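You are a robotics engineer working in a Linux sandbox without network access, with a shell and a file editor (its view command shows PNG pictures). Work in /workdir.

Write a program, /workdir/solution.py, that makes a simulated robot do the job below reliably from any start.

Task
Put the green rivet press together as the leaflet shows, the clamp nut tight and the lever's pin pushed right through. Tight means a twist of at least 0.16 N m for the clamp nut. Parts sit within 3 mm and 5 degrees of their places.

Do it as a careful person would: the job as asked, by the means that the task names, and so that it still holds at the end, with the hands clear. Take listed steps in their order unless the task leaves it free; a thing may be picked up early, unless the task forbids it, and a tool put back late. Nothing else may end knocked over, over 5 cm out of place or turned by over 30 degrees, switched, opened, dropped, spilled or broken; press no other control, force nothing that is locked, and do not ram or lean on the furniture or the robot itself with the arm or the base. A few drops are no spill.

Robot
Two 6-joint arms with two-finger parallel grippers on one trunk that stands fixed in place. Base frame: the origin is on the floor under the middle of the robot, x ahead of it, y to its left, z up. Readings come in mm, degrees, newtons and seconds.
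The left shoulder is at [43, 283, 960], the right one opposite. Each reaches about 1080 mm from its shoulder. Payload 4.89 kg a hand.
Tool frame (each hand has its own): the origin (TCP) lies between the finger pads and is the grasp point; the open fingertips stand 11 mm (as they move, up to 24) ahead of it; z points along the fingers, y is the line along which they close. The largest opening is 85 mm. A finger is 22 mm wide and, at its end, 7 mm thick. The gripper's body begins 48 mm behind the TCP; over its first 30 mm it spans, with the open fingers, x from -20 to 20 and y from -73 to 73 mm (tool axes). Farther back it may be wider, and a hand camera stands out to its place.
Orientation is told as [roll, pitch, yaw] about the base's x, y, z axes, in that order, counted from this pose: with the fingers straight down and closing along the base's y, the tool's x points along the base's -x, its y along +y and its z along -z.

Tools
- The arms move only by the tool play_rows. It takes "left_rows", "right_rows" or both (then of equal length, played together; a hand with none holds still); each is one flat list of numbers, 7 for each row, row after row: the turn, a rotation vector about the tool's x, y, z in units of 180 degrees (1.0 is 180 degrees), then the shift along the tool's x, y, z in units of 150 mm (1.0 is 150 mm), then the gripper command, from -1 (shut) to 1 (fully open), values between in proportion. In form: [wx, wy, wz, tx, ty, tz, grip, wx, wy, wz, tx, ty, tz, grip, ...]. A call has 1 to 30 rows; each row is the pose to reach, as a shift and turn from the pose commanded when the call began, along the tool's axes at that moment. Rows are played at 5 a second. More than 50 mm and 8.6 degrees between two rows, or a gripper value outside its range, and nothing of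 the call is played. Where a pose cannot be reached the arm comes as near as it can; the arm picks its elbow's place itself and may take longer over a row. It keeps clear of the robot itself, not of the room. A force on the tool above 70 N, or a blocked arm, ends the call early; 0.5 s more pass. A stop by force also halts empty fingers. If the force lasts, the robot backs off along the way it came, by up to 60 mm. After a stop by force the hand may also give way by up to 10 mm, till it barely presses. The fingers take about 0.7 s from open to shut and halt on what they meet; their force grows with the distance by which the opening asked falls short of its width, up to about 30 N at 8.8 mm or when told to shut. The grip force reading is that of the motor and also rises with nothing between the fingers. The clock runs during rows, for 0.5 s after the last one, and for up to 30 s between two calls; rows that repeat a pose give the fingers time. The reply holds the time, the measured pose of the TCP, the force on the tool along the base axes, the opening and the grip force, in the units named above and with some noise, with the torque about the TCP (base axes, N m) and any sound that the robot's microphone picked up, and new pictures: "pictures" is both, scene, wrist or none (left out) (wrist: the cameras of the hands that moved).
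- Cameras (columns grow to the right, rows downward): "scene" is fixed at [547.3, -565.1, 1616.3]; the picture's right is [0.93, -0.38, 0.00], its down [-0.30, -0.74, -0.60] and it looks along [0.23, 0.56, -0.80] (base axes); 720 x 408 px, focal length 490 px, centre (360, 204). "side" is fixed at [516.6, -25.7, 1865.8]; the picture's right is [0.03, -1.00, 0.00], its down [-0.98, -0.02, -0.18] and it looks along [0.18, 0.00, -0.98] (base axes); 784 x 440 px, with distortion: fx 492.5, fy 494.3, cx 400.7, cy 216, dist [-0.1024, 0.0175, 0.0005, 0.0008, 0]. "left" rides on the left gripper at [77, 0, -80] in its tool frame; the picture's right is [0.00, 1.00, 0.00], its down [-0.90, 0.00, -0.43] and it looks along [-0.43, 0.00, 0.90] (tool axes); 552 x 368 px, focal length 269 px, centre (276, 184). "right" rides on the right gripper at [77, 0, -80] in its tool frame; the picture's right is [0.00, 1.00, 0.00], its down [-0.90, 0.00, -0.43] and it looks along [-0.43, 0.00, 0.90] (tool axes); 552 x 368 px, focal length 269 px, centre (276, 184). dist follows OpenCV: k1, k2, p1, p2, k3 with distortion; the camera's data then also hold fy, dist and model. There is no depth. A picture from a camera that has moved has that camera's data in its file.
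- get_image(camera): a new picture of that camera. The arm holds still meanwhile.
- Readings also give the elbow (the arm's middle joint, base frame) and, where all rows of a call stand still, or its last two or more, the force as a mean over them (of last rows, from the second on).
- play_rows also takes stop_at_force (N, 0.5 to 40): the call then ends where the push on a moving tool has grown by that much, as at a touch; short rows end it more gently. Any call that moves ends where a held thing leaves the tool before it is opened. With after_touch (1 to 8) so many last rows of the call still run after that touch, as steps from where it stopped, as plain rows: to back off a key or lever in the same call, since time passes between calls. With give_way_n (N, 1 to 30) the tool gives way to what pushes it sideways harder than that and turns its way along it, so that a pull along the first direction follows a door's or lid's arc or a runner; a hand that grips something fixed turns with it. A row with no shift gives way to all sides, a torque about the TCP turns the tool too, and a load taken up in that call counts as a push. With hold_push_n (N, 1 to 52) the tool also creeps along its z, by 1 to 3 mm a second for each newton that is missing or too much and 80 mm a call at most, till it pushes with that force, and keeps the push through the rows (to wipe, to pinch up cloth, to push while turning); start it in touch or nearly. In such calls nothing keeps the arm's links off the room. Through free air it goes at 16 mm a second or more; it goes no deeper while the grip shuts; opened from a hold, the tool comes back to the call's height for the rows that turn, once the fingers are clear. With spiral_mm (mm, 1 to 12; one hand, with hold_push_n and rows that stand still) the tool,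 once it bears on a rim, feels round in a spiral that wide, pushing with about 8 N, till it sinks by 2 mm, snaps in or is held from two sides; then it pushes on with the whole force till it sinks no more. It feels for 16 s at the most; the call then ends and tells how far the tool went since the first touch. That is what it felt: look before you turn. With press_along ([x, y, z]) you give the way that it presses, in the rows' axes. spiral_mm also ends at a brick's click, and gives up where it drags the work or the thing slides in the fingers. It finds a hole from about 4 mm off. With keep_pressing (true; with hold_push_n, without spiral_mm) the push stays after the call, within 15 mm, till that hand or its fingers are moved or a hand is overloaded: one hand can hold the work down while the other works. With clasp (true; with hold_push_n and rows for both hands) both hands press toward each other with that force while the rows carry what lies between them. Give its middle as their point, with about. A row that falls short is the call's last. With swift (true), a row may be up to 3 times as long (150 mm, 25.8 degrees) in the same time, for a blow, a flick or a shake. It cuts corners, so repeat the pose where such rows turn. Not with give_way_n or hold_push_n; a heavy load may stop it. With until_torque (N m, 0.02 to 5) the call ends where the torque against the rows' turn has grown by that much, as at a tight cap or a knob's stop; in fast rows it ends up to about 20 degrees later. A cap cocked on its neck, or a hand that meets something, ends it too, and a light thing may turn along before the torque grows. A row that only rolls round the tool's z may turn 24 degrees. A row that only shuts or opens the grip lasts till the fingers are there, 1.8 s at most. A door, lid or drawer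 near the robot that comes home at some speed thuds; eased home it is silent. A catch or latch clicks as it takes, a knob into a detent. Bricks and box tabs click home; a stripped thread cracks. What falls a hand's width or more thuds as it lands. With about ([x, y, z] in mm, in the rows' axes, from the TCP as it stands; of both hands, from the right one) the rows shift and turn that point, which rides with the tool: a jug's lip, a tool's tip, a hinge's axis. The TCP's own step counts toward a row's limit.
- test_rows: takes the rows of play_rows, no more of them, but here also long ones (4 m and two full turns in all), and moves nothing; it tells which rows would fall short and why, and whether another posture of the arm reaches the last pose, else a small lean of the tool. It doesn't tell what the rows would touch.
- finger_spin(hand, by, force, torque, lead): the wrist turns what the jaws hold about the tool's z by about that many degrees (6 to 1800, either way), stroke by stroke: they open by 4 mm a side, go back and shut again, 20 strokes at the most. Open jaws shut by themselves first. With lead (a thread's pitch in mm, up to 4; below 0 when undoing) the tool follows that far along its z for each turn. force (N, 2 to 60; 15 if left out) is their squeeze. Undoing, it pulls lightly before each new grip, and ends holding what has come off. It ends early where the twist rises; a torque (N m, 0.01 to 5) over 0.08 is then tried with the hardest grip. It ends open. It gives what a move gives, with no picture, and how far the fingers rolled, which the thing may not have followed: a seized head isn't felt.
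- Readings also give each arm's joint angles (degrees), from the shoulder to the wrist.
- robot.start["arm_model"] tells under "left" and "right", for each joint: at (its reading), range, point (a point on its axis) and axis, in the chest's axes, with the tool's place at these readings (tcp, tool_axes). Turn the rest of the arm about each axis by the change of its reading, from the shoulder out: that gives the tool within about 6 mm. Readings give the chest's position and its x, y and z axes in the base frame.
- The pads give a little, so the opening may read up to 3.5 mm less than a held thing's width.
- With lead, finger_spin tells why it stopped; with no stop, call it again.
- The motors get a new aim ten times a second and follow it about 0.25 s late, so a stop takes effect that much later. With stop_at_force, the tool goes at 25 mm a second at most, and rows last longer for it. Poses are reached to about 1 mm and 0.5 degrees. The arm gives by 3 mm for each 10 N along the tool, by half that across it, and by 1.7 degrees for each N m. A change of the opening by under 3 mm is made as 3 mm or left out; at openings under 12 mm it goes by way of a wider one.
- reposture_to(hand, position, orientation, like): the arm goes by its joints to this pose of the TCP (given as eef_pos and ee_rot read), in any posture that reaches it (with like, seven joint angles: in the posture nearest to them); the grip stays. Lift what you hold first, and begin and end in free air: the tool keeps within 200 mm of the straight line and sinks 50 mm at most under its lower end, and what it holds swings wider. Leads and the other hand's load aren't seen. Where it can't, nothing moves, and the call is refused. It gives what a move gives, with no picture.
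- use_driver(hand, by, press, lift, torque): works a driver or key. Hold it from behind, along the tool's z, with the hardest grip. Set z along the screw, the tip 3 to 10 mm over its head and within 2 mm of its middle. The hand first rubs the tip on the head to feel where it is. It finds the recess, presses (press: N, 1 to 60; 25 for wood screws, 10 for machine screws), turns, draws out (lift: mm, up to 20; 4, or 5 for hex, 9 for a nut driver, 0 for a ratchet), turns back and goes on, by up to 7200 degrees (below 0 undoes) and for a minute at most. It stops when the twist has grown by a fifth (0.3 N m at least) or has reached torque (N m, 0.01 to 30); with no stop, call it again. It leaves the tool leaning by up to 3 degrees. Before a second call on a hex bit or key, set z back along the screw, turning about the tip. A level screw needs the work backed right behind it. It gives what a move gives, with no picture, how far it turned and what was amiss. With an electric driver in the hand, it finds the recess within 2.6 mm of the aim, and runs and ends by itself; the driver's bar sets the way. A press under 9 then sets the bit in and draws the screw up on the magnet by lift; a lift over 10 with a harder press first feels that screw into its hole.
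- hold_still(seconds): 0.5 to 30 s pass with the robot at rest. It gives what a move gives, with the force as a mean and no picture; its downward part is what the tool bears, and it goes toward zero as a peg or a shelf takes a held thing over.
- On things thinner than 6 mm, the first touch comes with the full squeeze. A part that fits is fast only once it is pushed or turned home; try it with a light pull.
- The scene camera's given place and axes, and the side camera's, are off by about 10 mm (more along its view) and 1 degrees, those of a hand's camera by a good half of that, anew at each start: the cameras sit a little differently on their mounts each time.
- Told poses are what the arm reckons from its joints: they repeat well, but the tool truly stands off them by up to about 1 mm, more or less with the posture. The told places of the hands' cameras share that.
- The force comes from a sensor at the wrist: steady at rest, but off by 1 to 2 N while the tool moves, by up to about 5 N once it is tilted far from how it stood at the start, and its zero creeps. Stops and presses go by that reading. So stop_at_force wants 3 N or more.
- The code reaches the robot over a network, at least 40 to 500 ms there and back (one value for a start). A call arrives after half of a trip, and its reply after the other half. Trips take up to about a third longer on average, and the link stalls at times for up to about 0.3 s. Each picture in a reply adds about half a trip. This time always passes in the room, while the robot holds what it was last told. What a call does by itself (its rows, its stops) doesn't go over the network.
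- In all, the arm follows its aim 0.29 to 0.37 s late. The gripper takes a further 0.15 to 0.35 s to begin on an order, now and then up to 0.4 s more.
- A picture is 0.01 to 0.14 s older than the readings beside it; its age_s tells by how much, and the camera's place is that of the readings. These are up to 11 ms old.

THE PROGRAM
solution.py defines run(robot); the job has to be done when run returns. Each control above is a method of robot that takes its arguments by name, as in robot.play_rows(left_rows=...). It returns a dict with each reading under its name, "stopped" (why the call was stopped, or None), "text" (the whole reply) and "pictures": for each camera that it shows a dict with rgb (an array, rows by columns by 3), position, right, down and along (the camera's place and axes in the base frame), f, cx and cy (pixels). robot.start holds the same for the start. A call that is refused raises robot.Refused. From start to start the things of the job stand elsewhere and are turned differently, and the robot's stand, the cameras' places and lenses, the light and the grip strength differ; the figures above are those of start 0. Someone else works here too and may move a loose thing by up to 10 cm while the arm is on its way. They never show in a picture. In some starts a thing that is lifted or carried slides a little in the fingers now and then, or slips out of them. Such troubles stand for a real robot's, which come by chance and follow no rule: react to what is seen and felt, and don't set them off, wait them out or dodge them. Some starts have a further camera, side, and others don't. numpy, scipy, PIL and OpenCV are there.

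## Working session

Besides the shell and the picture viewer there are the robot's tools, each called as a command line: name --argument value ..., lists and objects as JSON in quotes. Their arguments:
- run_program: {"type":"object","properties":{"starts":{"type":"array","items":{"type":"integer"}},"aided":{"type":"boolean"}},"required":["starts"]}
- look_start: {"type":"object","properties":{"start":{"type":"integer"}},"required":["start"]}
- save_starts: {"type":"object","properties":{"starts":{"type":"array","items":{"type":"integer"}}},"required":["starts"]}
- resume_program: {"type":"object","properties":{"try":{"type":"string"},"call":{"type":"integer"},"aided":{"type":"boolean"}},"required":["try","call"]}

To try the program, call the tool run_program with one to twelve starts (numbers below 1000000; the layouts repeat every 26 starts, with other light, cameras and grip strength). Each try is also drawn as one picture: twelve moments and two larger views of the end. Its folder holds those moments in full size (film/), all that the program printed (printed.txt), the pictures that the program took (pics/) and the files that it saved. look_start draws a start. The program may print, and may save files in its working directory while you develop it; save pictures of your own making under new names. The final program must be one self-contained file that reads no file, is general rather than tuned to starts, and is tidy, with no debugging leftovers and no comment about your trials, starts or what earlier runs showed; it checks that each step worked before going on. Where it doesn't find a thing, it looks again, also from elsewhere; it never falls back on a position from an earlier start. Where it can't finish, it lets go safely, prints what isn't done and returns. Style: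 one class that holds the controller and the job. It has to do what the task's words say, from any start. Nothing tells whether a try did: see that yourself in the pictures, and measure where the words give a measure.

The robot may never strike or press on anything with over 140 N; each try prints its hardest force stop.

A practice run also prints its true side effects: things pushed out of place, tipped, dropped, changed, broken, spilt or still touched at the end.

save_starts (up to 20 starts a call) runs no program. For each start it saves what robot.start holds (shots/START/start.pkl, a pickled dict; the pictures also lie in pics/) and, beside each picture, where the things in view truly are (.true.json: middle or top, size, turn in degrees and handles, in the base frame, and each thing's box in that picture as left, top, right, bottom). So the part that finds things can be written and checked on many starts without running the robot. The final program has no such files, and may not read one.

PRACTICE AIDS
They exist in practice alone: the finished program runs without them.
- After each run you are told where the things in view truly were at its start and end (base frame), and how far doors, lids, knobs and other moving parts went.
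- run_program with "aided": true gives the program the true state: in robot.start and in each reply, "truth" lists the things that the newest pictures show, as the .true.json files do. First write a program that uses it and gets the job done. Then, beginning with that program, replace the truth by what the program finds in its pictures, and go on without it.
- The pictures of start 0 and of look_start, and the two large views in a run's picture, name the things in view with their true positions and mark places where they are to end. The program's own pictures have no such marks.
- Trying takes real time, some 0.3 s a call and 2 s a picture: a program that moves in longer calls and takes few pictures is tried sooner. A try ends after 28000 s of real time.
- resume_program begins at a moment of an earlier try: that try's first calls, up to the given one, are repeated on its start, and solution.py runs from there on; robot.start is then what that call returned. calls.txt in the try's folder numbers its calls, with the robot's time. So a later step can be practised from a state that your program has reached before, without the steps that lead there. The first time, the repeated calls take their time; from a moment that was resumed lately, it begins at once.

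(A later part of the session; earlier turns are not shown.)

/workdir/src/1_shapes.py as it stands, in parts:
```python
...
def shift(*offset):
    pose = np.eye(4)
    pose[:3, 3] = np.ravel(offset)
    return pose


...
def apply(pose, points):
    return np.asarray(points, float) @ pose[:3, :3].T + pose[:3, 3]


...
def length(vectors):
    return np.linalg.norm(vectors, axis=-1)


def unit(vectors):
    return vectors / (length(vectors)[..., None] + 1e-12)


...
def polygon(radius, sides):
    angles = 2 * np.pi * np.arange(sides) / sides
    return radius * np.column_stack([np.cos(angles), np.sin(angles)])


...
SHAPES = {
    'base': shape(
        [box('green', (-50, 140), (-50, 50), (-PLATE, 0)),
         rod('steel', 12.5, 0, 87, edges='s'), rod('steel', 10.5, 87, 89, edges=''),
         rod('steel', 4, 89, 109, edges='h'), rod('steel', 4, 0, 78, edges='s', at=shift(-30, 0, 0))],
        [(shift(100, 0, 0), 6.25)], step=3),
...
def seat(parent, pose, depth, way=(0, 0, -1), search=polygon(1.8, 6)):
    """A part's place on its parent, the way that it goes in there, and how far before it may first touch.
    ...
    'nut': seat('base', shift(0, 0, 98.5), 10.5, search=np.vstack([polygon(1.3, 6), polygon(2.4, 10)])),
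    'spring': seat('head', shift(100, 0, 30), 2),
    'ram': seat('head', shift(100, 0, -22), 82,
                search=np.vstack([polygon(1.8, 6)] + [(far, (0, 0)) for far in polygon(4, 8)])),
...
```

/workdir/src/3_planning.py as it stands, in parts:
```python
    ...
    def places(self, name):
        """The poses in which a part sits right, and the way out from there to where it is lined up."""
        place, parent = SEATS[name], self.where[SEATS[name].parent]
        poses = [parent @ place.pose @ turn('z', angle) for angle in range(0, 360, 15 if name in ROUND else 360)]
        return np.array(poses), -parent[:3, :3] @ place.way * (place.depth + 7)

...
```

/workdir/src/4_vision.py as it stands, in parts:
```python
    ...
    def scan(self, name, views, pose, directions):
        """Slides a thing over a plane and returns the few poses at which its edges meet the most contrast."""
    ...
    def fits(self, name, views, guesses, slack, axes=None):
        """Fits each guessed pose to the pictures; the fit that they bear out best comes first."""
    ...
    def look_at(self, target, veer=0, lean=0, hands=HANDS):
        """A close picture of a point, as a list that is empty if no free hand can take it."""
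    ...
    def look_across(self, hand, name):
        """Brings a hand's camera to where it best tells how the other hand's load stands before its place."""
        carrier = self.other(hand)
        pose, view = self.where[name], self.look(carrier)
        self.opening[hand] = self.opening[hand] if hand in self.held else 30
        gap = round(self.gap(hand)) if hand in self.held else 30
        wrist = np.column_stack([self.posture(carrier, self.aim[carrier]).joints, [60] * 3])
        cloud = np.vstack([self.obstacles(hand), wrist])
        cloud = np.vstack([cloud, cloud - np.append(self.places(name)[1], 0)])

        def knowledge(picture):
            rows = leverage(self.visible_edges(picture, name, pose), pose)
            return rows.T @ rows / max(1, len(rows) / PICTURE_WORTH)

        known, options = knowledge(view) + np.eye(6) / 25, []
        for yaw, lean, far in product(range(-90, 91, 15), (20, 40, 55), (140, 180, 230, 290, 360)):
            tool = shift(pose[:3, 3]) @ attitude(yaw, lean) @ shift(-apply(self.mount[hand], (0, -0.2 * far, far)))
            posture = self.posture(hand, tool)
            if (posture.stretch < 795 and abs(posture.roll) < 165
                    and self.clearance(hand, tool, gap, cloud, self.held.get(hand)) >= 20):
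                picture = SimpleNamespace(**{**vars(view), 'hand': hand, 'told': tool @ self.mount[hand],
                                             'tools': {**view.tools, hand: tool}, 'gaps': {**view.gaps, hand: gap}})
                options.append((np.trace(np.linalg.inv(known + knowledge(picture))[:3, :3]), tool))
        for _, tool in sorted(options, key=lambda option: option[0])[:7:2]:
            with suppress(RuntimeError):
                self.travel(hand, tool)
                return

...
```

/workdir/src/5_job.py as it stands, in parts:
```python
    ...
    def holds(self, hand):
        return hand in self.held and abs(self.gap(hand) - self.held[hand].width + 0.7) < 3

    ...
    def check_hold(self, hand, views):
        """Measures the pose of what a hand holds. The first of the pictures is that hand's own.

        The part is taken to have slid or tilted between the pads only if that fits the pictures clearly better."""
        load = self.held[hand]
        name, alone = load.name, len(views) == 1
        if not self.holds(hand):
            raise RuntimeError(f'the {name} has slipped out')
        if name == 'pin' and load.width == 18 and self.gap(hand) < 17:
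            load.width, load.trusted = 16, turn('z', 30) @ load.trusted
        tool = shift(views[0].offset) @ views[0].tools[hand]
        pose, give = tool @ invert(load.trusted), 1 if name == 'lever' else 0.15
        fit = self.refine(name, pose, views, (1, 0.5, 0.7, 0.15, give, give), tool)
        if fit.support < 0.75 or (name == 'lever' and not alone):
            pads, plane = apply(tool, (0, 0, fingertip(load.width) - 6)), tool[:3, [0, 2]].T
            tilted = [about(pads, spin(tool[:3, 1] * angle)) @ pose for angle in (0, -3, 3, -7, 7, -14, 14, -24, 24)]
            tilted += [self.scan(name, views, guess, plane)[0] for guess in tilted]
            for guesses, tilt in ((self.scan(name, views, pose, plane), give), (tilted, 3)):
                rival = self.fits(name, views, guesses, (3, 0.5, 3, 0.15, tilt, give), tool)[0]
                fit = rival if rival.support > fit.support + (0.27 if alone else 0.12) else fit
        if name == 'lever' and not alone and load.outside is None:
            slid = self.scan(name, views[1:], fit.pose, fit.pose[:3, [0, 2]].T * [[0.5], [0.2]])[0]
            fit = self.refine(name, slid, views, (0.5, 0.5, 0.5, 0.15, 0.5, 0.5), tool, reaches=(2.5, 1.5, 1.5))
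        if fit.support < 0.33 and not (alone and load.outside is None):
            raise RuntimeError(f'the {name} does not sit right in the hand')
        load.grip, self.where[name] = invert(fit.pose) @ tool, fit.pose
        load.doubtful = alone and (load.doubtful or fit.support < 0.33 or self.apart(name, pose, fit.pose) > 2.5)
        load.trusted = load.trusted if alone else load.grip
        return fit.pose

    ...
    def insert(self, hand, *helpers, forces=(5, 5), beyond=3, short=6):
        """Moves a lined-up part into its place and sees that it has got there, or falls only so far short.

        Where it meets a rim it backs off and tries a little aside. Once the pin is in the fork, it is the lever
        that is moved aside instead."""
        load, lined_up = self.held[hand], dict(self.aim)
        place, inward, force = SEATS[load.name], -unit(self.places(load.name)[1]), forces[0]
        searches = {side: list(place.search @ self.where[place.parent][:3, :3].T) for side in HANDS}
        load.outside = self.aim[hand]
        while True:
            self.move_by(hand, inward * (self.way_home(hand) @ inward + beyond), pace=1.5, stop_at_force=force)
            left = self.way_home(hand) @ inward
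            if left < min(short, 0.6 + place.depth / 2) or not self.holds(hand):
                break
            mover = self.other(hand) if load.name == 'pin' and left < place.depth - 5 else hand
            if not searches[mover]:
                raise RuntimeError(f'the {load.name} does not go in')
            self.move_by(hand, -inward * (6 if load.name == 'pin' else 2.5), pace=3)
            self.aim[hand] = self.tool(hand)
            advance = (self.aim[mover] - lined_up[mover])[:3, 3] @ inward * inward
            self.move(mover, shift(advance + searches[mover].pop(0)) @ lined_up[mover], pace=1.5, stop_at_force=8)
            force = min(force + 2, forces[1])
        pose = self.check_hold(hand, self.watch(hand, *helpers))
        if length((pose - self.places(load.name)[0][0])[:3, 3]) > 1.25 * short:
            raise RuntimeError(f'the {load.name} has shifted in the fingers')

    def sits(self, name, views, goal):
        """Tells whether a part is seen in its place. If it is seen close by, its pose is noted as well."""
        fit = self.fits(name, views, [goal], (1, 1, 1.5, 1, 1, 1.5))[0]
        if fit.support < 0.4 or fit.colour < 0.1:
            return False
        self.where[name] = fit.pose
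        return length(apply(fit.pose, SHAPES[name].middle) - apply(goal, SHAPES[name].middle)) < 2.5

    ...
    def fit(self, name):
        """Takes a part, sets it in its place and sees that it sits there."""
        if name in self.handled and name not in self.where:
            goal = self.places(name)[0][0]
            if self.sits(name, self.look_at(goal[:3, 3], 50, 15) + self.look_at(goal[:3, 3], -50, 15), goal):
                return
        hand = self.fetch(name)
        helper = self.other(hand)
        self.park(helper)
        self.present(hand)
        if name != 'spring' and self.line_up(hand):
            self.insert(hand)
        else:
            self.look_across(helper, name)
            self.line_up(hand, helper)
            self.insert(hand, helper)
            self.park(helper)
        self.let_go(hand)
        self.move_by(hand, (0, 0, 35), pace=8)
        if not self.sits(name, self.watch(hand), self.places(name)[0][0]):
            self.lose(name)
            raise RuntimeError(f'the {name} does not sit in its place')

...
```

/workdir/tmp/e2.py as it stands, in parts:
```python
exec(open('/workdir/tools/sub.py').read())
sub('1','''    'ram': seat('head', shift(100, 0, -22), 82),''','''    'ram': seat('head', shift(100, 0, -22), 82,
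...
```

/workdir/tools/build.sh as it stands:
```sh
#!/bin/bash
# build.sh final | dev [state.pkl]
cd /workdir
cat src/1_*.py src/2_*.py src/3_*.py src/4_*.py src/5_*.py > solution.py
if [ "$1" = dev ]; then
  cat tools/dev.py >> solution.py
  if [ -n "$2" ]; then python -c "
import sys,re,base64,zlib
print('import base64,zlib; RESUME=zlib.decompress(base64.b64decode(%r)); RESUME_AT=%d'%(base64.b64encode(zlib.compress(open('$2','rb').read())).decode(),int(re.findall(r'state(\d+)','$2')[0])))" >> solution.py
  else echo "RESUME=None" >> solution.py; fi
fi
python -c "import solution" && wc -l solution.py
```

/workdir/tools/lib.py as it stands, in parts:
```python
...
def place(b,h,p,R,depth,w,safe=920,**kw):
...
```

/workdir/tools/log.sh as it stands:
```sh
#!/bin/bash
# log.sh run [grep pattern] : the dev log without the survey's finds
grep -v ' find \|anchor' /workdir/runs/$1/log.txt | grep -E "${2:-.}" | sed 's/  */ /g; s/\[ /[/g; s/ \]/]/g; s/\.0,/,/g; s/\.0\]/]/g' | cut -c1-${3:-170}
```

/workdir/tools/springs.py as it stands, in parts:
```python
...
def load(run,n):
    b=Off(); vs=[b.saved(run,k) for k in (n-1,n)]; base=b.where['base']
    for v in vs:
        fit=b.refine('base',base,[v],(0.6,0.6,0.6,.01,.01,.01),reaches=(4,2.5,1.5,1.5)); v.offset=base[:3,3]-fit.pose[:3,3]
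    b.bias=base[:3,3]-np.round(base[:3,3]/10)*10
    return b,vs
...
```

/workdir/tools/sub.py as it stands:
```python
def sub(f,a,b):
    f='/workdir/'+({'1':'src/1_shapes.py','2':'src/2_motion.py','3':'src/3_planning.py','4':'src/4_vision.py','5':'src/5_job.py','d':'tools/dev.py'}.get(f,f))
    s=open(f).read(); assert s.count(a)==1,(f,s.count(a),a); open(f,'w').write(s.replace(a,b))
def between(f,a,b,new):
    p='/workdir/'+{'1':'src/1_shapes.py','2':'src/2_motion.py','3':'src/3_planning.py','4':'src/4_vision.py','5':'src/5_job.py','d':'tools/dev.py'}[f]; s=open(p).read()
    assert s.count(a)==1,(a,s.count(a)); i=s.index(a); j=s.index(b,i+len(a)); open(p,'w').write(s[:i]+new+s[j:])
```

```bash
cd /workdir && python - <<'E'
exec(open('/workdir/tools/sub.py').read())
sub('5',"""        if fit.support < 0.4 or fit.colour < 0.1:
            return False
""","""        if fit.worth < 0.07:
            return False
""")
sub('5',"""        if name in self.handled and name not in self.where:
            goal = self.places(name)[0][0]
            if self.sits(name, self.look_at(goal[:3, 3], 50, 15) + self.look_at(goal[:3, 3], -50, 15), goal):
                return
""","""        goal = self.places(name)[0][0]
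        middle = apply(goal, SHAPES[name].middle)
        lost_there = name not in self.where and length((self.last_seen[name] - middle)[:2]) < 50
        if lost_there and self.sits(name, self.look_at(middle, 50, 15) + self.look_at(middle, -50, 15), goal):
            return
""")
sub('5',"""        Where it meets a rim it backs off and tries a little aside. Once the pin is in the fork, it is the lever
        that is moved aside instead.\"\"\"
""","""        Where it meets a rim it backs off and tries a little aside, till it gets clearly deeper. Once the pin is
        in the fork, it is the lever that is moved aside instead.\"\"\"
""")
sub('5',"""        load.outside = self.aim[hand]
        while True:
""","""        load.outside, rims = self.aim[hand], [place.depth]
        while True:
""")
sub('5',"""            if left < min(short, 0.6 + place.depth / 2) or not self.holds(hand):
                break
""","""            if left < min(short, np.median(rims) - 1.8) or not self.holds(hand):
                break
            rims.append(left)
""")
sub('5',"(6 if load.name == 'pin' else 2.5)","(6 if load.name == 'pin' else 4)")
sub('1',"""    'spring': seat('head', shift(100, 0, 30), 2),
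""","""    'spring': seat('head', shift(100, 0, 30), 3, search=[*polygon(1.6, 6), (-3.2, 0), (3.2, 0), (0, 0)]),
""")
sub('5',"""            for guesses, tilt in ((self.scan(name, views, pose, plane), give), (tilted, 3)):
                rival = self.fits(name, views, guesses, (3, 0.5, 3, 0.15, tilt, give), tool)[0]
                fit = rival if rival.support > fit.support + (0.27 if alone else 0.12) else fit
""","""            for guesses, tilt in ((self.scan(name, views, pose, plane), give), (tilted, 3)):
                rival = self.fits(name, views, guesses, (3, 0.5, 3, 0.15, tilt, give), tool)[0]
                vague = alone or (SHAPES[name].ribbed and guesses is tilted)
                fit = rival if rival.support > fit.support + (0.27 if vague else 0.12) else fit
""")
sub('4',"""                options.append((np.trace(np.linalg.inv(known + knowledge(picture))[:3, :3]), tool))
""","""                side_on = abs(unit((picture.told - pose)[:3, 3]) @ self.aim[carrier][:3, 1])
                options.append(((2 - side_on) * np.trace(np.linalg.inv(known + knowledge(picture))[:3, :3]), tool))
""")
E
export OMP_NUM_THREADS=1 OPENBLAS_NUM_THREADS=1; (python tools/springs.py > /tmp/s0.txt &  python tools/springs.py 1.5 > /tmp/s1.txt; wait); tail -n1 /tmp/s0.txt; tail -n1 /tmp/s1.txt; grep -h 'ACROSS' runs/03[89]_*/log.txt runs/041_*/log.txt | grep -v spring | cut -c1-100; grep -h 'hold .*DOUBT' runs/03[189]_*/log.txt | sed 's/  */ /g' | cut -c1-170
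```

```text
36 mean [ 0.12 -0.05  0.8   0.5 ] sd [0.48 0.79 0.82 0.18]
36 mean [0.14 0.05 0.59 0.5 ] sd [0.47 1.2  1.08 0.18]
[195 513s]   ACROSS head [790.2, 20.4, 1037.2] [0.3, -39.9, 89.8] 11s
[483 1189s]   ACROSS lever [766.0, 60.8, 978.0] [0.0, -54.9, -0.3] 11s
[432 1081s]   ACROSS ram [733.5, 95.5, 988.2] [-0.1, -55.1, -59.9] 8s
[559 1338s]   ACROSS lever [767.1, 8.8, 976.9] [0.4, -55.0, -0.4] 13s
[493 1126s]   ACROSS lever [767.4, 109.7, 976.3] [0.3, -55.3, -0.2] 10s
[466 1061s]   ACROSS lever [766.9, -83.9, 977.1] [-0.1, -55.1, -14.7] 11s
[503 1126s]   ACROSS lever [770.9, -84.6, 978.4] [-0.3, -55.0, -15.0] 10s
[550 1198s]   ACROSS lever [770.8, -85.4, 978.3] [-0.2, -55.1, -14.7] 10s
[439 1031s]   ACROSS lever [766.9, 115.4, 978.2] [-0.3, -54.9, -14.9] 8s
[472 1116s]   ACROSS lever [768.0, -84.4, 975.7] [0.0, -55.2, -15.0] 11s
[463 987s]   ACROSS lever [768.8, 115.5, 975.6] [-0.1, -55.1, -15.0] 7s
[576 1470s]   ACROSS lever [785.0, -38.9, 981.6] [0.0, -40.1, -30.2] 10s
[616 1545s]   ACROSS lever [788.1, -39.9, 980.2] [-0.2, -40.1, -29.8] 11s
[664 1628s]   ACROSS lever [788.7, -39.2, 980.3] [0.0, -39.9, -30.2] 11s
[767 1834s]   ACROSS lever [787.2, -38.5, 981.2] [0.1, -40.3, -30.1] 11s
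[808 1910s]   ACROSS lever [788.4, -39.1, 981.4] [0.2, -39.8, -30.0] 11s
[860 2000s]   ACROSS lever [788.0, -38.7, 980.5] [0.0, -39.8, -30.0] 10s
[510 1407s]   ACROSS ram [729.9, -46.9, 992.5] [0.1, -54.9, -0.5] 12s
[593 1594s]   ACROSS lever [819.7, -30.2, 975.1] [0.2, -55.1, -30.4] 10s
[453 1156s]   ACROSS lever [770.1, -80.1, 975.7] [0.2, -54.9, -30.2] 9s
[584 1554s]   ACROSS lever [769.6, 20.3, 975.1] [0.1, -55.1, -30.0] 9s
[480 1162s]   ACROSS lever [768.2, 15.4, 978.5] [-0.2, -55.0, -14.9] 11s
[189 559s]   ACROSS head [755.1, -75.5, 1036.8] [-0.2, -39.8, 74.9] 9s
[477 1277s]   ACROSS lever [767.8, -35.8, 975.9] [0.1, -55.1, -14.9] 12s
[212 540s]   ACROSS head [755.6, -125.7, 1037.3] [0.1, -40.3, 74.8] 9s
[509 1194s]   ACROSS lever [766.0, -84.5, 977.7] [0.4, -54.9, -15.5] 11s
[147 407s]   ACROSS guard [836.8, -116.9, 913.1] [0.0, -54.7, 90.3] 10s
[526 1274s]   ACROSS lever [819.4, 64.0, 976.8] [0.0, -55.2, -14.9] 11s
[467 1136s]   ACROSS lever [786.8, -39.8, 980.1] [0.1, -40.1, -29.8] 11s
[580 1476s]   ACROSS lever [768.7, 14.0, 976.3] [-0.1, -55.2, -15.1] 9s
[541 1485s]   ACROSS lever [817.7, -35.3, 974.7] [-0.2, -54.8, -15.0] 9s
[597 1387s]   ACROSS lever [838.8, -38.5, 981.5] [0.2, -40.0, -29.9] 12s
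[277 704s]   ACROSS collar [760.8, -58.4, 977.5] [0.0, -55.0, 74.8] 10s
[592 1440s]   ACROSS lever [771.3, -28.6, 978.5] [0.1, -55.2, -30.4] 10s
[481 1172s] hold lever gap 9.9 shift [-0. 0.2 -0.5] turn [-0. 1.4 0.2] sup 0.75 DOUBT err [ 0.1 -0.4 0.2] true [705.0, -210.0, 804.0] yaw -90 tilt 3
[182 562s] hold head gap 25.6 shift [2.4 0.4 1.4] turn [-0. 3.9 0. ] sup 0.64 DOUBT err [-0.6 0.3 0.3] true [991.0, 65.0, 828.0] yaw 127 tilt 4
[186 574s] hold head gap 25.6 shift [ 3.6 -0.2 0.1] turn [0. 5.2 0. ] sup 0.70 DOUBT err [-0.4 -0.4 0.7] true [730.0, 237.0, 838.0] yaw -90 tilt 5
[181 419s] hold collar gap 36.8 shift [1.1 0. 4.1] turn [-0. -0. 0.] sup 0.90 DOUBT err [-0.2 -0.3 1.8] true [791.0, 100.0, 902.0] yaw 120 tilt 0
[183 421s] hold collar gap 36.8 shift [-0. 0. -0.] turn [-0. -0. 0.] sup 0.91 DOUBT err [-0.1 0.2 1.8] true [790.0, 99.0, 905.0] yaw 120 tilt 0
[415 945s] hold spring gap 22.1 shift [-11.6 0. 8.2] turn [-0. 7.7 0. ] sup 0.69 DOUBT err [ 3.8 13.8 -2.1] true [790.0, -1.0, 864.0] yaw 109 tilt 1
[424 960s] hold spring gap 22.1 shift [0.2 0.1 0. ] turn [-0. 0. 0.] sup 0.53 DOUBT err [10.2 10. -0. ] true [780.0, -11.0, 873.0] yaw 78 tilt 8
[426 962s] hold spring gap 22.1 shift [0. 0.2 0.2] turn [-0. 0. 0.] sup 0.58 DOUBT err [10.8 10.1 -0.5] true [778.0, -10.0, 875.0] yaw 78 tilt 8
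[428 964s] hold spring gap 22.1 shift [0.1 0. 0.1] turn [-0. 0. 0.] sup 0.53 DOUBT err [10.9 9.7 -0.3] true [780.0, -10.0, 874.0] yaw 78 tilt 8
[430 966s] hold spring gap 22.1 shift [-0.3 -0.1 0.3] turn [-0. 0. 0.] sup 0.57 DOUBT err [11.1 10.5 -0.1] true [779.0, -10.0, 874.0] yaw 78 tilt 8
[478 1034s] hold spring gap 22.1 shift [0.1 0.1 0.3] turn [-0. 0. 0.] sup 0.46 DOUBT err [3.7 9.9 0.2] true [787.0, -10.0, 873.0] yaw 109 tilt 8
[492 1056s] hold spring gap 21.6 shift [-0.6 -0.2 -0.6] turn [ 0. 6.4 -0. ] sup 0.78 DOUBT err [ 0.1 -1. 2.1] true [790.0, 0.0, 864.0] yaw 116 tilt 2
[476 1088s] hold lever gap 9.9 shift [ 0.3 -0.1 -0. ] turn [-0. -1.4 -0.1] sup 0.69 DOUBT err [ 0.2 -0. 0.8] true [725.0, -63.0, 796.0] yaw -31 tilt 2
[191 502s] hold head gap 42.0 shift [-0.8 -0. 2.9] turn [0. 2.4 0. ] sup 0.76 DOUBT err [-0.1 -0. 0.6] true [790.0, 110.0, 919.0] yaw -90 tilt 2
[429 1072s] hold ram gap 27.7 shift [ 0.5 -0.1 -0.3] turn [-0. 0. 0.] sup 0.69 DOUBT err [0.1 1.3 0.9] true [788.0, -1.0, 933.0] yaw -81 tilt 0
[389 902s] hold spring gap 21.5 shift [-3.2 0.2 0.3] turn [-0. -0. 0.] sup 0.54 DOUBT err [ 0.6 4.2 -0. ] true [789.0, 101.0, 864.0] yaw -158 tilt 1
[525 1154s] hold pin gap 17.9 shift [-0.1 -0.3 -0.2] turn [0. 0. 0.] sup 0.78 DOUBT err [ 0.7 -0.3 0.9] true [739.0, -62.0, 902.0] yaw -91 tilt 88
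[562 1216s] hold pin gap 17.9 shift [ 0. 0. -0.1] turn [0. 0. 0.1] sup 0.80 DOUBT err [ 1.1 -0.4 0.7] true [739.0, -62.0, 902.0] yaw -91 tilt 88
[359 882s] hold spring gap 21.2 shift [ 1.2 0.2 -2.9] turn [-0. 0. 0.] sup 0.76 DOUBT err [-0.1 -0.7 1. ] true [791.0, -100.0, 874.0] yaw 134 tilt 1
[631 1568s] hold pin gap 16.0 shift [ 1.1 -0.2 0.5] turn [-0. -0. -0.] sup 0.44 DOUBT err [-1. -1.1 -0.4] true [740.0, -13.0, 906.0] yaw -89 tilt 91
[676 1647s] hold pin gap 16.0 shift [-0.1 0.4 0.1] turn [-0. -0. -0.] sup 0.54 DOUBT err [-0.8 -0.7 0. ] true [741.0, -13.0, 901.0] yaw -90 tilt 90
[826 1935s] hold pin gap 18.0 shift [-0.6 0.5 -0.2] turn [0. 0. 0.] sup 0.67 DOUBT err [ 0.2 -0.1 -0.7] true [741.0, -13.0, 903.0] yaw -89 tilt 88
[205 600s] hold head gap 25.6 F 20.0 shift [4.1 0.3 1.1] turn [0. 5.5 0.1] sup 0.65 DOUBT err [-0.7 0.2 0.2] true [990.0, 66.0, 828.0] yaw 127 tilt 6
[506 1396s] hold ram gap 27.2 F 20.1 shift [ 3.5 0.1 -1.9] turn [-0. 2.4 -0. ] sup 0.75 DOUBT err [ 1. -0.8 2.9] true [839.0, -49.0, 935.0] yaw 132 tilt 3
[555 1463s] hold lever gap 10.0 F 34.7 shift [ 0.8 0.1 -0.3] turn [0. 1.6 0. ] sup 0.73 DOUBT err [-0.4 0. -1. ] true [704.0, -210.0, 803.0] yaw -90 tilt 3
[186 549s] hold head gap 42.1 F 36.7 shift [-1.4 0.4 3.6] turn [0. 3.7 0.2] sup 0.71 DOUBT err [-0. -0.1 -0.3] true [789.0, 9.0, 919.0] yaw -90 tilt 4
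[208 531s] hold head gap 42.1 F 44.4 shift [-1.7 0.3 3.3] turn [-0. 3. 0.] sup 0.74 DOUBT err [ 0.2 -0.4 1.4] true [789.0, -41.0, 918.0] yaw -90 tilt 3
[144 397s] hold guard gap 42.4 F 30.0 shift [ 1.5 -0.2 -3.3] turn [-0. -1.1 0. ] sup 0.71 DOUBT err [-0.8 -0.8 2.4] true [839.0, 51.0, 797.0] yaw -165 tilt 1
[558 1318s] hold lever gap 9.9 F 29.8 shift [-1.4 -0.4 -0.8] turn [-0. 1.4 -0.6] sup 0.62 DOUBT err [-0.9 0.1 0.5] true [838.0, -15.0, 908.0] yaw -91 tilt 3
[564 1327s] hold pin gap 15.5 F 29.7 shift [2.5 0.8 0.8] turn [29. -0. -7.8] sup 0.56 DOUBT err [-2.4 -0.2 4.2] true [789.0, 89.0, 896.0] yaw -90 tilt 90
```

```bash
cd /workdir && tools/build.sh dev && awk 'length>120' src/*.py
```

```text
1736 solution.py
```

run_program --starts '[30,29,31,33,34,35,36,37,38,39]' --aided true

```text
start 30: the program ran to its end; ended at 1339 s after 564 calls; force stops 0; side effects: none; picture: runs/042_start30/film.png
truly, at the start (base frame, mm): brass rivet die middle [930.0, -220.0, 793.0], turned -90.0 degrees; die guard middle [902.0, 314.0, 749.0], turned 12.0 degrees; column collar middle [672.0, 103.0, 770.0], turned -103.0 degrees; press head middle [805.0, 397.0, 786.0], turned 172.0 degrees; return spring middle [718.0, 22.0, 755.0], turned 168.0 degrees; press ram middle [922.0, -128.0, 787.0], turned 100.0 degrees; press lever middle [816.0, -200.0, 753.0], turned -112.0 degrees; pivot pin middle [789.0, -380.0, 748.0], turned -63.0 degrees; clamp nut middle [1007.0, 191.0, 748.0], turned -28.0 degrees
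truly, at the end (base frame, mm): brass rivet die middle [840.0, -50.0, 763.0], turned -45.0 degrees; die guard middle [840.0, -50.0, 769.0], turned 27.0 degrees; column collar middle [840.0, 50.0, 790.0], turned -149.0 degrees; press head middle [840.0, 10.0, 866.0], turned -90.0 degrees; return spring middle [841.0, -50.0, 864.0], turned -117.0 degrees; press ram middle [841.0, -50.0, 844.0], turned 175.0 degrees; press lever middle [840.0, -117.0, 897.0], turned -90.0 degrees; pivot pin middle [830.0, -14.0, 901.0], turned -90.0 degrees; clamp nut middle [840.0, 50.0, 858.0], turned -43.0 degrees
[564 1339s] END cpu 210

start 29: the program ran to its end; ended at 1188 s after 511 calls; force stops 0; side effects: none; picture: runs/042_start29/film.png
truly, at the start (base frame, mm): brass rivet die middle [880.0, -70.0, 793.0], turned -90.0 degrees; die guard middle [632.0, 390.0, 749.0], turned 24.0 degrees; column collar middle [918.0, 234.0, 770.0], turned -154.0 degrees; press head middle [843.0, 488.0, 786.0], turned 100.0 degrees; return spring middle [706.0, 30.0, 755.0], turned 87.0 degrees; press ram middle [715.0, 246.0, 787.0], turned -3.0 degrees; press lever middle [771.0, -125.0, 751.0], turned -79.0 degrees; pivot pin middle [864.0, -193.0, 748.0], turned -98.0 degrees; clamp nut middle [845.0, 299.0, 748.0], turned -113.0 degrees
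truly, at the end (base frame, mm): brass rivet die middle [790.0, 100.0, 763.0], turned -90.0 degrees; die guard middle [790.0, 100.0, 769.0], turned -36.0 degrees; column collar middle [790.0, 200.0, 790.0], turned -65.0 degrees; press head middle [790.0, 160.0, 866.0], turned -90.0 degrees; return spring middle [790.0, 99.0, 864.0], turned 102.0 degrees; press ram middle [790.0, 100.0, 844.0], turned 71.0 degrees; press lever middle [790.0, 34.0, 897.0], turned -90.0 degrees; pivot pin middle [780.0, 136.0, 901.0], turned -90.0 degrees; clamp nut middle [790.0, 200.0, 858.0], turned -103.0 degrees
[511 1188s] END cpu 210

start 31: the program ran to its end; ended at 1442 s after 538 calls; force stops 0; side effects: none; picture: runs/042_start31/film.png
truly, at the start (base frame, mm): brass rivet die middle [880.0, -270.0, 793.0], turned -90.0 degrees; die guard middle [905.0, 139.0, 749.0], turned -94.0 degrees; column collar middle [639.0, -32.0, 770.0], turned 152.0 degrees; press head middle [697.0, 249.0, 786.0], turned -165.0 degrees; return spring middle [791.0, -355.0, 755.0], turned 54.0 degrees; press ram middle [727.0, -331.0, 787.0], turned 54.0 degrees; press lever middle [620.0, -255.0, 751.0], turned 100.0 degrees; pivot pin middle [953.0, -273.0, 748.0], turned -60.0 degrees; clamp nut middle [907.0, -5.0, 748.0], turned 115.0 degrees
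truly, at the end (base frame, mm): brass rivet die middle [790.0, -100.0, 763.0], turned -91.0 degrees; die guard middle [790.0, -99.0, 769.0], turned -79.0 degrees; column collar middle [790.0, 0.0, 790.0], turned -164.0 degrees; press head middle [790.0, -39.0, 866.0], turned -90.0 degrees; return spring middle [789.0, -100.0, 864.0], turned 129.0 degrees; press ram middle [789.0, -100.0, 844.0], turned 158.0 degrees; press lever middle [790.0, -166.0, 898.0], turned -90.0 degrees; pivot pin middle [779.0, -64.0, 901.0], turned -89.0 degrees; clamp nut middle [790.0, 0.0, 858.0], turned 97.0 degrees
[538 1441s] END cpu 221

start 33: the program ran to its end; ended at 3629 s after 1693 calls; force stops 0; side effects: none; picture: runs/042_start33/film.png
truly, at the start (base frame, mm): brass rivet die middle [880.0, -170.0, 793.0], turned -90.0 degrees; die guard middle [905.0, 435.0, 749.0], turned -14.0 degrees; column collar middle [834.0, 220.0, 770.0], turned 82.0 degrees; press head middle [762.0, 415.0, 786.0], turned 108.0 degrees; return spring middle [1039.0, -196.0, 755.0], turned 91.0 degrees; press ram middle [637.0, -262.0, 787.0], turned 72.0 degrees; press lever middle [725.0, -63.0, 751.0], turned -31.0 degrees; pivot pin middle [958.0, -321.0, 748.0], turned -85.0 degrees; clamp nut middle [856.0, 294.0, 748.0], turned 70.0 degrees
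truly, at the end (base frame, mm): brass rivet die middle [790.0, 0.0, 763.0], turned -135.0 degrees; die guard middle [790.0, 0.0, 769.0], turned -74.0 degrees; column collar middle [790.0, 101.0, 790.0], turned 22.0 degrees; press head middle [789.0, 61.0, 866.0], turned -92.0 degrees; return spring middle [786.0, 6.0, 862.0], turned 141.0 degrees; press ram middle [613.0, -257.0, 750.0], turned 88.0 degrees; press lever middle [725.0, -63.0, 751.0], turned -31.0 degrees; pivot pin middle [958.0, -321.0, 748.0], turned -85.0 degrees; clamp nut middle [790.0, 100.0, 858.0], turned 20.0 degrees
Not done: ram, lever, pin, straightening
[1693 3629s] END cpu 643

start 34: the program ran to its end; ended at 1323 s after 529 calls; force stops 0; side effects: none; picture: runs/042_start34/film.png
truly, at the start (base frame, mm): brass rivet die middle [880.0, -70.0, 793.0], turned -90.0 degrees; die guard middle [756.0, 591.0, 749.0], turned 3.0 degrees; column collar middle [944.0, -17.0, 770.0], turned 163.0 degrees; press head middle [778.0, 465.0, 786.0], turned -163.0 degrees; return spring middle [931.0, 231.0, 755.0], turned -142.0 degrees; press ram middle [827.0, -1.0, 787.0], turned 177.0 degrees; press lever middle [651.0, 22.0, 751.0], turned 61.0 degrees; pivot pin middle [745.0, -248.0, 748.0], turned -93.0 degrees; clamp nut middle [894.0, 337.0, 748.0], turned 17.0 degrees
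truly, at the end (base frame, mm): brass rivet die middle [790.0, 100.0, 763.0], turned -90.0 degrees; die guard middle [790.0, 100.0, 769.0], turned -73.0 degrees; column collar middle [790.0, 200.0, 790.0], turned -166.0 degrees; press head middle [790.0, 161.0, 866.0], turned -90.0 degrees; return spring middle [790.0, 99.0, 864.0], turned -8.0 degrees; press ram middle [790.0, 100.0, 844.0], turned -93.0 degrees; press lever middle [790.0, 35.0, 898.0], turned -90.0 degrees; pivot pin middle [780.0, 137.0, 901.0], turned -90.0 degrees; clamp nut middle [790.0, 200.0, 858.0], turned -17.0 degrees
[529 1323s] END cpu 193

start 35: the program ran to its end; ended at 1252 s after 534 calls; force stops 0; side effects: none; picture: runs/042_start35/film.png
truly, at the start (base frame, mm): brass rivet die middle [880.0, -220.0, 793.0], turned -90.0 degrees; die guard middle [861.0, 223.0, 749.0], turned 65.0 degrees; column collar middle [884.0, 119.0, 770.0], turned -85.0 degrees; press head middle [729.0, 259.0, 786.0], turned 98.0 degrees; return spring middle [665.0, -339.0, 755.0], turned -75.0 degrees; press ram middle [748.0, -421.0, 787.0], turned -63.0 degrees; press lever middle [753.0, -267.0, 751.0], turned 100.0 degrees; pivot pin middle [951.0, -257.0, 748.0], turned -82.0 degrees; clamp nut middle [999.0, 98.0, 748.0], turned 172.0 degrees
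truly, at the end (base frame, mm): brass rivet die middle [790.0, -50.0, 763.0], turned -90.0 degrees; die guard middle [790.0, -50.0, 769.0], turned 20.0 degrees; column collar middle [790.0, 50.0, 790.0], turned -159.0 degrees; press head middle [790.0, 11.0, 866.0], turned -90.0 degrees; return spring middle [791.0, -51.0, 864.0], turned 15.0 degrees; press ram middle [790.0, -50.0, 844.0], turned 26.0 degrees; press lever middle [790.0, -116.0, 898.0], turned -90.0 degrees; pivot pin middle [780.0, -14.0, 901.0], turned -90.0 degrees; clamp nut middle [790.0, 50.0, 858.0], turned 153.0 degrees
[534 1252s] END cpu 220

start 36: the program ran to its end; ended at 1228 s after 507 calls; force stops 0; side effects: none; picture: runs/042_start36/film.png
truly, at the start (base frame, mm): brass rivet die middle [880.0, -120.0, 793.0], turned -90.0 degrees; die guard middle [640.0, 152.0, 749.0], turned -108.0 degrees; column collar middle [900.0, 141.0, 770.0], turned -126.0 degrees; press head middle [723.0, 365.0, 786.0], turned 22.0 degrees; return spring middle [939.0, 259.0, 755.0], turned -127.0 degrees; press ram middle [924.0, -1.0, 787.0], turned -108.0 degrees; press lever middle [725.0, -187.0, 751.0], turned -100.0 degrees; pivot pin middle [893.0, -256.0, 748.0], turned -123.0 degrees; clamp nut middle [886.0, 378.0, 748.0], turned 154.0 degrees
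truly, at the end (base frame, mm): brass rivet die middle [790.0, 50.0, 763.0], turned -45.0 degrees; die guard middle [790.0, 51.0, 769.0], turned -92.0 degrees; column collar middle [790.0, 150.0, 790.0], turned 130.0 degrees; press head middle [790.0, 110.0, 866.0], turned -90.0 degrees; return spring middle [790.0, 49.0, 864.0], turned -38.0 degrees; press ram middle [790.0, 50.0, 844.0], turned -48.0 degrees; press lever middle [790.0, -16.0, 898.0], turned -90.0 degrees; pivot pin middle [780.0, 86.0, 901.0], turned -90.0 degrees; clamp nut middle [790.0, 150.0, 858.0], turned 121.0 degrees
[507 1228s] END cpu 211

start 37: the program ran to its end; ended at 1444 s after 574 calls; force stops 0; side effects: none; picture: runs/042_start37/film.png
truly, at the start (base frame, mm): brass rivet die middle [880.0, -170.0, 793.0], turned -90.0 degrees; die guard middle [660.0, 248.0, 749.0], turned -60.0 degrees; column collar middle [682.0, 160.0, 770.0], turned 116.0 degrees; press head middle [944.0, 191.0, 786.0], turned 146.0 degrees; return spring middle [996.0, -35.0, 755.0], turned -146.0 degrees; press ram middle [889.0, -49.0, 787.0], turned -125.0 degrees; press lever middle [706.0, -104.0, 751.0], turned -33.0 degrees; pivot pin middle [778.0, -359.0, 748.0], turned -95.0 degrees; clamp nut middle [810.0, 297.0, 748.0], turned -108.0 degrees
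truly, at the end (base frame, mm): brass rivet die middle [790.0, 0.0, 763.0], turned -90.0 degrees; die guard middle [790.0, 1.0, 769.0], turned -94.0 degrees; column collar middle [790.0, 99.0, 790.0], turned 55.0 degrees; press head middle [790.0, 61.0, 866.0], turned -90.0 degrees; return spring middle [791.0, 0.0, 864.0], turned -117.0 degrees; press ram middle [790.0, 0.0, 844.0], turned -81.0 degrees; press lever middle [790.0, -66.0, 898.0], turned -90.0 degrees; pivot pin middle [779.0, 37.0, 901.0], turned -90.0 degrees; clamp nut middle [790.0, 100.0, 858.0], turned -141.0 degrees
[574 1444s] END cpu 296

start 38: the program ran to its end; ended at 1283 s after 514 calls; force stops 0; side effects: none; picture: runs/042_start38/film.png
truly, at the start (base frame, mm): brass rivet die middle [880.0, -70.0, 793.0], turned -90.0 degrees; die guard middle [800.0, 299.0, 749.0], turned -75.0 degrees; column collar middle [628.0, 168.0, 770.0], turned 6.0 degrees; press head middle [747.0, 462.0, 786.0], turned 109.0 degrees; return spring middle [965.0, -8.0, 755.0], turned 142.0 degrees; press ram middle [721.0, 156.0, 787.0], turned -113.0 degrees; press lever middle [702.0, -4.0, 751.0], turned 155.0 degrees; pivot pin middle [986.0, -175.0, 748.0], turned -71.0 degrees; clamp nut middle [949.0, 285.0, 748.0], turned -25.0 degrees
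truly, at the end (base frame, mm): brass rivet die middle [790.0, 100.0, 763.0], turned -90.0 degrees; die guard middle [791.0, 100.0, 769.0], turned -45.0 degrees; column collar middle [790.0, 200.0, 790.0], turned 80.0 degrees; press head middle [790.0, 161.0, 866.0], turned -90.0 degrees; return spring middle [790.0, 99.0, 864.0], turned -158.0 degrees; press ram middle [790.0, 100.0, 844.0], turned -53.0 degrees; press lever middle [790.0, 35.0, 898.0], turned -90.0 degrees; pivot pin middle [780.0, 137.0, 901.0], turned -90.0 degrees; clamp nut middle [790.0, 200.0, 858.0], turned -55.0 degrees
[514 1283s] END cpu 207

start 39: the program ran to its end; ended at 1359 s after 532 calls; force stops 0; side effects: none; picture: runs/042_start39/film.png
truly, at the start (base frame, mm): brass rivet die middle [880.0, -270.0, 793.0], turned -90.0 degrees; die guard middle [704.0, 135.0, 749.0], turned -82.0 degrees; column collar middle [912.0, -104.0, 770.0], turned -145.0 degrees; press head middle [688.0, 292.0, 786.0], turned -74.0 degrees; return spring middle [775.0, -345.0, 755.0], turned -174.0 degrees; press ram middle [945.0, -321.0, 787.0], turned -127.0 degrees; press lever middle [736.0, -166.0, 751.0], turned 158.0 degrees; pivot pin middle [917.0, -422.0, 748.0], turned -74.0 degrees; clamp nut middle [959.0, 278.0, 748.0], turned 60.0 degrees
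truly, at the end (base frame, mm): brass rivet die middle [790.0, -100.0, 763.0], turned -90.0 degrees; die guard middle [790.0, -100.0, 769.0], turned -66.0 degrees; column collar middle [790.0, 0.0, 790.0], turned -101.0 degrees; press head middle [791.0, -39.0, 866.0], turned -90.0 degrees; return spring middle [792.0, -100.0, 864.0], turned -84.0 degrees; press ram middle [791.0, -100.0, 844.0], turned -22.0 degrees; press lever middle [790.0, -166.0, 898.0], turned -90.0 degrees; pivot pin middle [780.0, -63.0, 901.0], turned -90.0 degrees; clamp nut middle [790.0, 0.0, 858.0], turned 10.0 degrees
[532 1358s] END cpu 205
```

```bash
cd /workdir && tools/log.sh 042_start33 'STEP|TROUBLE|LOSE|PECKS|DOUBT|STOP|SOUND|SHORT|RELAY|ROLL|refind|ACROSS|sits|hold (spring|ram)|correct (spring|ram)|plan (spring|ram)|polish (spring|ram)' 175 | awk '/STEP fit spring/,0' | head -75
```

```text
[330 880s] STEP fit spring cpu 158
[330 880s] plan spring right cost 3.4 open 40 w 22 pick [1028.6 -209. 778.1] yaw 45 lean 40 -> [787.1 -12.5 890.2] yaw 75 lean 32 2s
[338 901s] polish spring col 0.62 sup 0.74 err [0.8 -0.8 -1.5] true [1039, -196, 755] yaw 91 tilt 0
[341 906s] polish spring col 0.69 sup 0.70 err [2. 0.7 -1.6] true [1039, -196, 755] yaw 91 tilt 0
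[347 915s] hold spring gap 21.2 F 41.6 shift [-0.7 -0.3 0.3] turn [0. 0. -0.] sup 0.83 err [2.7 1.1 -1.3] true [1039, -196, 800] yaw 91 tilt 0
[353 932s] ACROSS spring [714.3, 77.2, 959.4] [0, -54.9, -44.7] 9s
[355 932s] hold spring gap 21.2 F 42.0 shift [-0.8 -0.4 0.6] turn [0. -0. -0.] sup 0.68 err [2.1 2.1 -1.4] true [789, -2, 875] yaw 121 tilt 8
[356 936s] correct spring 1.16 [-0.7 -0.6 0.7] [0. -0.2 -0.]
[359 938s] hold spring gap 21.2 F 41.6 shift [-0.6 -0.1 0.6] turn [0. 0. -0.] sup 0.67 err [2.3 3.2 -2.2] true [789, -3, 867] yaw 121 tilt 8
[365 952s] sits spring True [-1.1 0.6 1.2] sup 0.50 col 0.61 err [-0.6 -5.1 3.4] true [790, 5, 862] yaw 150 tilt 74
[366 954s] STEP fit ram cpu 165
[366 954s] plan ram right cost 3.2 open 46 w 28 pick [634.9 -263.3 844.9] yaw 0 lean 10 -> [791.1 -3.8 902.2] yaw -256 lean 10 23s
[370 981s] polish ram col 0.69 sup 0.67 err [1. -1.2 -0.] true [637, -262, 787] yaw 72 tilt 0
[373 986s] polish ram col 0.65 sup 0.81 err [1. -1. -0.1] true [637, -262, 787] yaw 72 tilt 0
[381 998s] hold ram gap 27.5 F 41.7 shift [0. -0.3 0.3] turn [0. -0. -0.] sup 0.75 err [0.5 -0.4 0.2] true [637, -263, 832] yaw 72 tilt 0
[386 1009s] hold ram gap 27.5 F 41.9 shift [0.2 -0.4 0.2] turn [0. -0. -0.] sup 0.64 err [0.7 -1. 1.1] true [790, 1, 933] yaw 177 tilt 0
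[387 1011s] correct ram 1.70 [0.3 -1.4 -1.] [0.4 0. -0.]
[388 1011s] hold ram gap 27.5 F 41.6 shift [0.3 -0.4 0.1] turn [0. -0. -0.] sup 0.67 err [1. -0.9 0.9] true [790, 0, 932] yaw 177 tilt 1
[389 1014s] correct ram 0.62 [0.1 0.1 0.3] [-0.3 -0.1 -0.]
[456 1126s] push ram PECKS 76.1 75.4 75.2 76.3 76.5 75.5 75.3 74.1 75.5 74.2 75.2 75.3 75.4 75.8 75.6 76.9 75.4 75.8 75.5 74.4 75.0 73.9 75.3 [0.1, -0.2, 0]
[456 1126s] TROUBLE RuntimeError('the ram does not go in') ['logged', 'fit', 'insert', 'insert']
[464 1140s] hold ram gap 27.5 F 41.9 shift [0.2 -0.4 0.1] turn [0. -0. -0.] sup 0.58 DOUBT err [1.3 -0.9 1.2] true [790, 1, 933] yaw 177 tilt 0
[467 1149s] ACROSS ram [685.9, 28.9, 988.6] [-0.2, -55, -14.9] 8s
[469 1149s] hold ram gap 27.5 F 42.2 shift [0.2 -0.4 0.1] turn [0. 0. -0.] sup 0.64 err [1.3 -0.9 1.1] true [790, 1, 933] yaw 177 tilt 0
[470 1153s] correct ram 1.63 [-0.2 -1. -0.8] [-0.2 0. 0.]
[472 1153s] hold ram gap 27.5 F 42.1 shift [0.1 -0. -0.] turn [0. 0. -0.] sup 0.67 err [0.5 -1.1 1.] true [791, 0, 932] yaw 177 tilt 0
[473 1156s] correct ram 0.65 [-0.5 0. 0.3] [-0.1 0. 0.]
[540 1270s] push ram PECKS 75.6 74.5 74.8 75.4 76.2 75.3 74.8 73.7 75.5 74.1 74.8 74.9 75.3 76.0 75.3 76.7 75.2 75.8 75.2 74.6 75.0 73.8 74.8 [0.7, -0.1, -0.1]
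[540 1270s] TROUBLE RuntimeError('the ram does not go in') ['logged', 'fit', 'insert', 'insert']
[549 1287s] hold ram gap 27.5 F 42.4 shift [-0. -0. -0.2] turn [0.1 0. -0.] sup 0.60 DOUBT err [1.4 -0.6 1.7] true [790, 0, 932] yaw 178 tilt 1
[552 1296s] ACROSS ram [686.2, 27.9, 987.9] [-0.2, -54.9, -14.9] 8s
[554 1296s] hold ram gap 27.5 F 41.3 shift [0.8 -0.1 0.1] turn [0. 1.1 -0.] sup 0.72 err [1.6 -1.2 1.4] true [790, 0, 932] yaw 178 tilt 1
[555 1300s] correct ram 0.97 [-0.4 -0.9 -0.1] [1. 0. -0.]
[622 1412s] push ram PECKS 76.1 75.7 75.6 76.3 76.9 76.3 75.1 74.5 75.9 74.8 75.7 75.6 76.3 76.9 75.8 77.3 75.9 76.7 76.2 74.9 76.0 74.4 75.9 [0.3, 0.4, 0]
[622 1412s] TROUBLE RuntimeError('the ram does not go in') ['logged', 'fit', 'insert', 'insert']
[635 1445s] plan ram left cost 4.1 open 46 w 28 pick [635.8 -261. 844.7] yaw -45 lean 10 -> [790.5 2. 902.2] yaw -75 lean 9 38s
[642 1492s] polish ram col 0.69 sup 0.77 err [1.1 -1.3 -0.1] true [637, -262, 787] yaw 73 tilt 0
[645 1496s] polish ram col 0.68 sup 0.80 err [1. -1.3 -0.1] true [637, -262, 787] yaw 73 tilt 0
[651 1506s] hold ram gap 27.5 F 41.9 shift [-0.4 -0.4 -0.1] turn [0.1 -0. -0.] sup 0.57 err [1.3 -0.9 -0.3] true [637, -262, 832] yaw 73 tilt 0
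[655 1514s] hold ram gap 27.5 F 41.0 shift [-0.6 -0.3 -0.] turn [0.1 0. -0.] sup 0.60 err [1.2 -1. 0.3] true [790, -1, 933] yaw 43 tilt 1
[656 1516s] correct ram 0.71 [-0.3 0.5 -0.2] [0.1 -0.3 -0.]
[723 1629s] push ram PECKS 75.3 74.3 74.9 75.2 76.0 75.0 74.3 73.8 74.9 73.8 74.7 74.4 74.9 75.5 74.7 76.0 75.0 75.6 74.6 74.3 74.6 72.8 74.6 [0.4, -1.4, 1]
[723 1629s] TROUBLE RuntimeError('the ram does not go in') ['logged', 'fit', 'insert', 'insert']
[733 1645s] hold ram gap 27.5 F 41.7 shift [-0.4 -0.2 0.] turn [0.1 -0. -0.] sup 0.54 DOUBT err [1.5 -1.1 0.2] true [789, -1, 934] yaw 43 tilt 1
[736 1653s] ACROSS ram [711.8, -79, 988.3] [0.2, -55.1, 44.8] 7s
[738 1653s] hold ram gap 27.5 F 42.1 shift [-0.3 -0.2 -0.2] turn [0.1 -0. -0.] sup 0.63 err [0.6 -0.9 0.4] true [790, -1, 934] yaw 43 tilt 1
[739 1657s] correct ram 1.59 [-0.3 0.6 -1.4] [-0.2 -0.1 -0.]
[741 1657s] hold ram gap 27.5 F 41.9 shift [-0. -0.1 -0.1] turn [0.1 -0. -0.] sup 0.62 err [0.6 -0.9 -0.2] true [790, -1, 933] yaw 43 tilt 1
[742 1660s] correct ram 0.91 [-0.4 0.8 0.3] [-0.2 -0.2 -0.]
[809 1773s] push ram PECKS 74.4 74.2 74.7 74.9 74.9 74.6 73.7 73.0 74.3 73.6 74.5 74.2 74.4 75.4 74.0 75.9 74.3 74.6 74.0 74.1 74.2 73.3 74.1 [-0.9, -1.1, 1.6]
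[809 1773s] TROUBLE RuntimeError('the ram does not go in') ['logged', 'fit', 'insert', 'insert']
[817 1789s] hold ram gap 27.5 F 42.0 shift [0.2 0.1 0.1] turn [0.1 -0. -0.] sup 0.69 DOUBT err [1.4 -1. 0.5] true [789, 0, 933] yaw 27 tilt 1
[820 1798s] ACROSS ram [694.4, -55.4, 988.2] [-0.1, -55.1, 30.1] 7s
[822 1798s] hold ram gap 27.5 F 41.9 shift [0.1 0.1 0.1] turn [0. -0. -0.] sup 0.72 err [1.5 -1. 0.5] true [789, 0, 933] yaw 27 tilt 1
[823 1802s] correct ram 1.06 [-1. -0.4 -0.2] [0.1 -0.5 -0.]
[890 1915s] push ram PECKS 75.1 73.9 74.8 75.3 75.3 74.9 74.1 73.1 75.1 74.1 75.0 74.9 74.8 76.2 75.3 76.4 74.7 75.2 75.0 74.0 75.0 73.5 75.0 [0, -1.4, 1.5]
[890 1915s] TROUBLE RuntimeError('the ram does not go in') ['logged', 'fit', 'insert', 'insert']
[902 1945s] plan ram right cost 2.8 open 46 w 28 pick [634.9 -263.3 844.7] yaw 0 lean 10 -> [790.8 -4. 902.1] yaw -256 lean 10 14s
[911 1978s] polish ram col 0.69 sup 0.70 err [0.4 -0.4 -0.2] true [638, -264, 787] yaw 72 tilt 0
[914 1983s] polish ram col 0.66 sup 0.81 err [0.3 -0.7 -0.3] true [638, -264, 787] yaw 72 tilt 0
[921 1994s] hold ram gap 27.9 F 42.0 shift [-0. -0.2 0.1] turn [0. -0. -0.] sup 0.79 err [1.6 -0.6 -0.7] true [637, -264, 832] yaw 72 tilt 0
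[925 2002s] hold ram gap 27.9 F 41.8 shift [0. -0.3 0.1] turn [0. -0. -0.] sup 0.62 err [1.1 -0. 0.3] true [789, -1, 933] yaw 177 tilt 0
[926 2005s] correct ram 0.66 [-0.7 -0. -0.1] [-0. -0. -0.]
[993 2117s] push ram PECKS 74.2 73.9 74.1 75.1 74.9 74.1 73.6 72.8 74.5 73.8 74.2 74.6 74.4 76.3 74.2 76.0 74.1 75.3 74.2 73.7 74.7 72.6 74.6 [-0.5, 0.1, 0.6]
[993 2117s] TROUBLE RuntimeError('the ram does not go in') ['logged', 'fit', 'insert', 'insert']
[1001 2130s] hold ram gap 27.9 F 42.4 shift [0.2 -0.3 -0.1] turn [0. 0. -0.] sup 0.68 DOUBT err [0.4 0.1 0.] true [789, -1, 934] yaw 177 tilt 0
[1004 2139s] ACROSS ram [683.6, 27, 988.1] [-0.3, -55.1, -14.7] 8s
[1006 2139s] hold ram gap 27.9 F 41.4 shift [0.6 -0.2 -0.5] turn [-0. 0.1 0.] sup 0.63 err [0.6 -0.4 0.3] true [789, -1, 934] yaw 177 tilt 0
[1007 2143s] correct ram 1.43 [-0.7 -0.1 -1.1] [0.4 -0.4 -0.]
[1009 2143s] hold ram gap 27.9 F 41.9 shift [0.1 -0.1 -0.1] turn [0. 0. -0.] sup 0.69 err [1.1 -1. 1.2] true [788, 0, 932] yaw 177 tilt 0
[1010 2146s] correct ram 0.28 [0.1 -0.2 -0.1] [0.1 -0.1 -0.]
[1077 2260s] push ram PECKS 75.9 75.1 75.6 75.7 76.4 75.1 74.9 73.8 75.5 74.6 75.6 75.8 75.4 76.7 75.2 76.3 75.3 75.7 75.3 74.7 75.4 73.2 75.1 [-0.9, 0.5, 0]
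[1077 2260s] TROUBLE RuntimeError('the ram does not go in') ['logged', 'fit', 'insert', 'insert']
[1085 2278s] hold ram gap 27.9 F 41.7 shift [-0. 0.2 -0.1] turn [-0. 0. 0.] sup 0.63 DOUBT err [0.9 0.3 0.7] true [788, 0, 933] yaw 131 tilt 1
[1088 2286s] ACROSS ram [734.8, 95, 987.8] [-0.5, -54.9, -59.6] 8s
```

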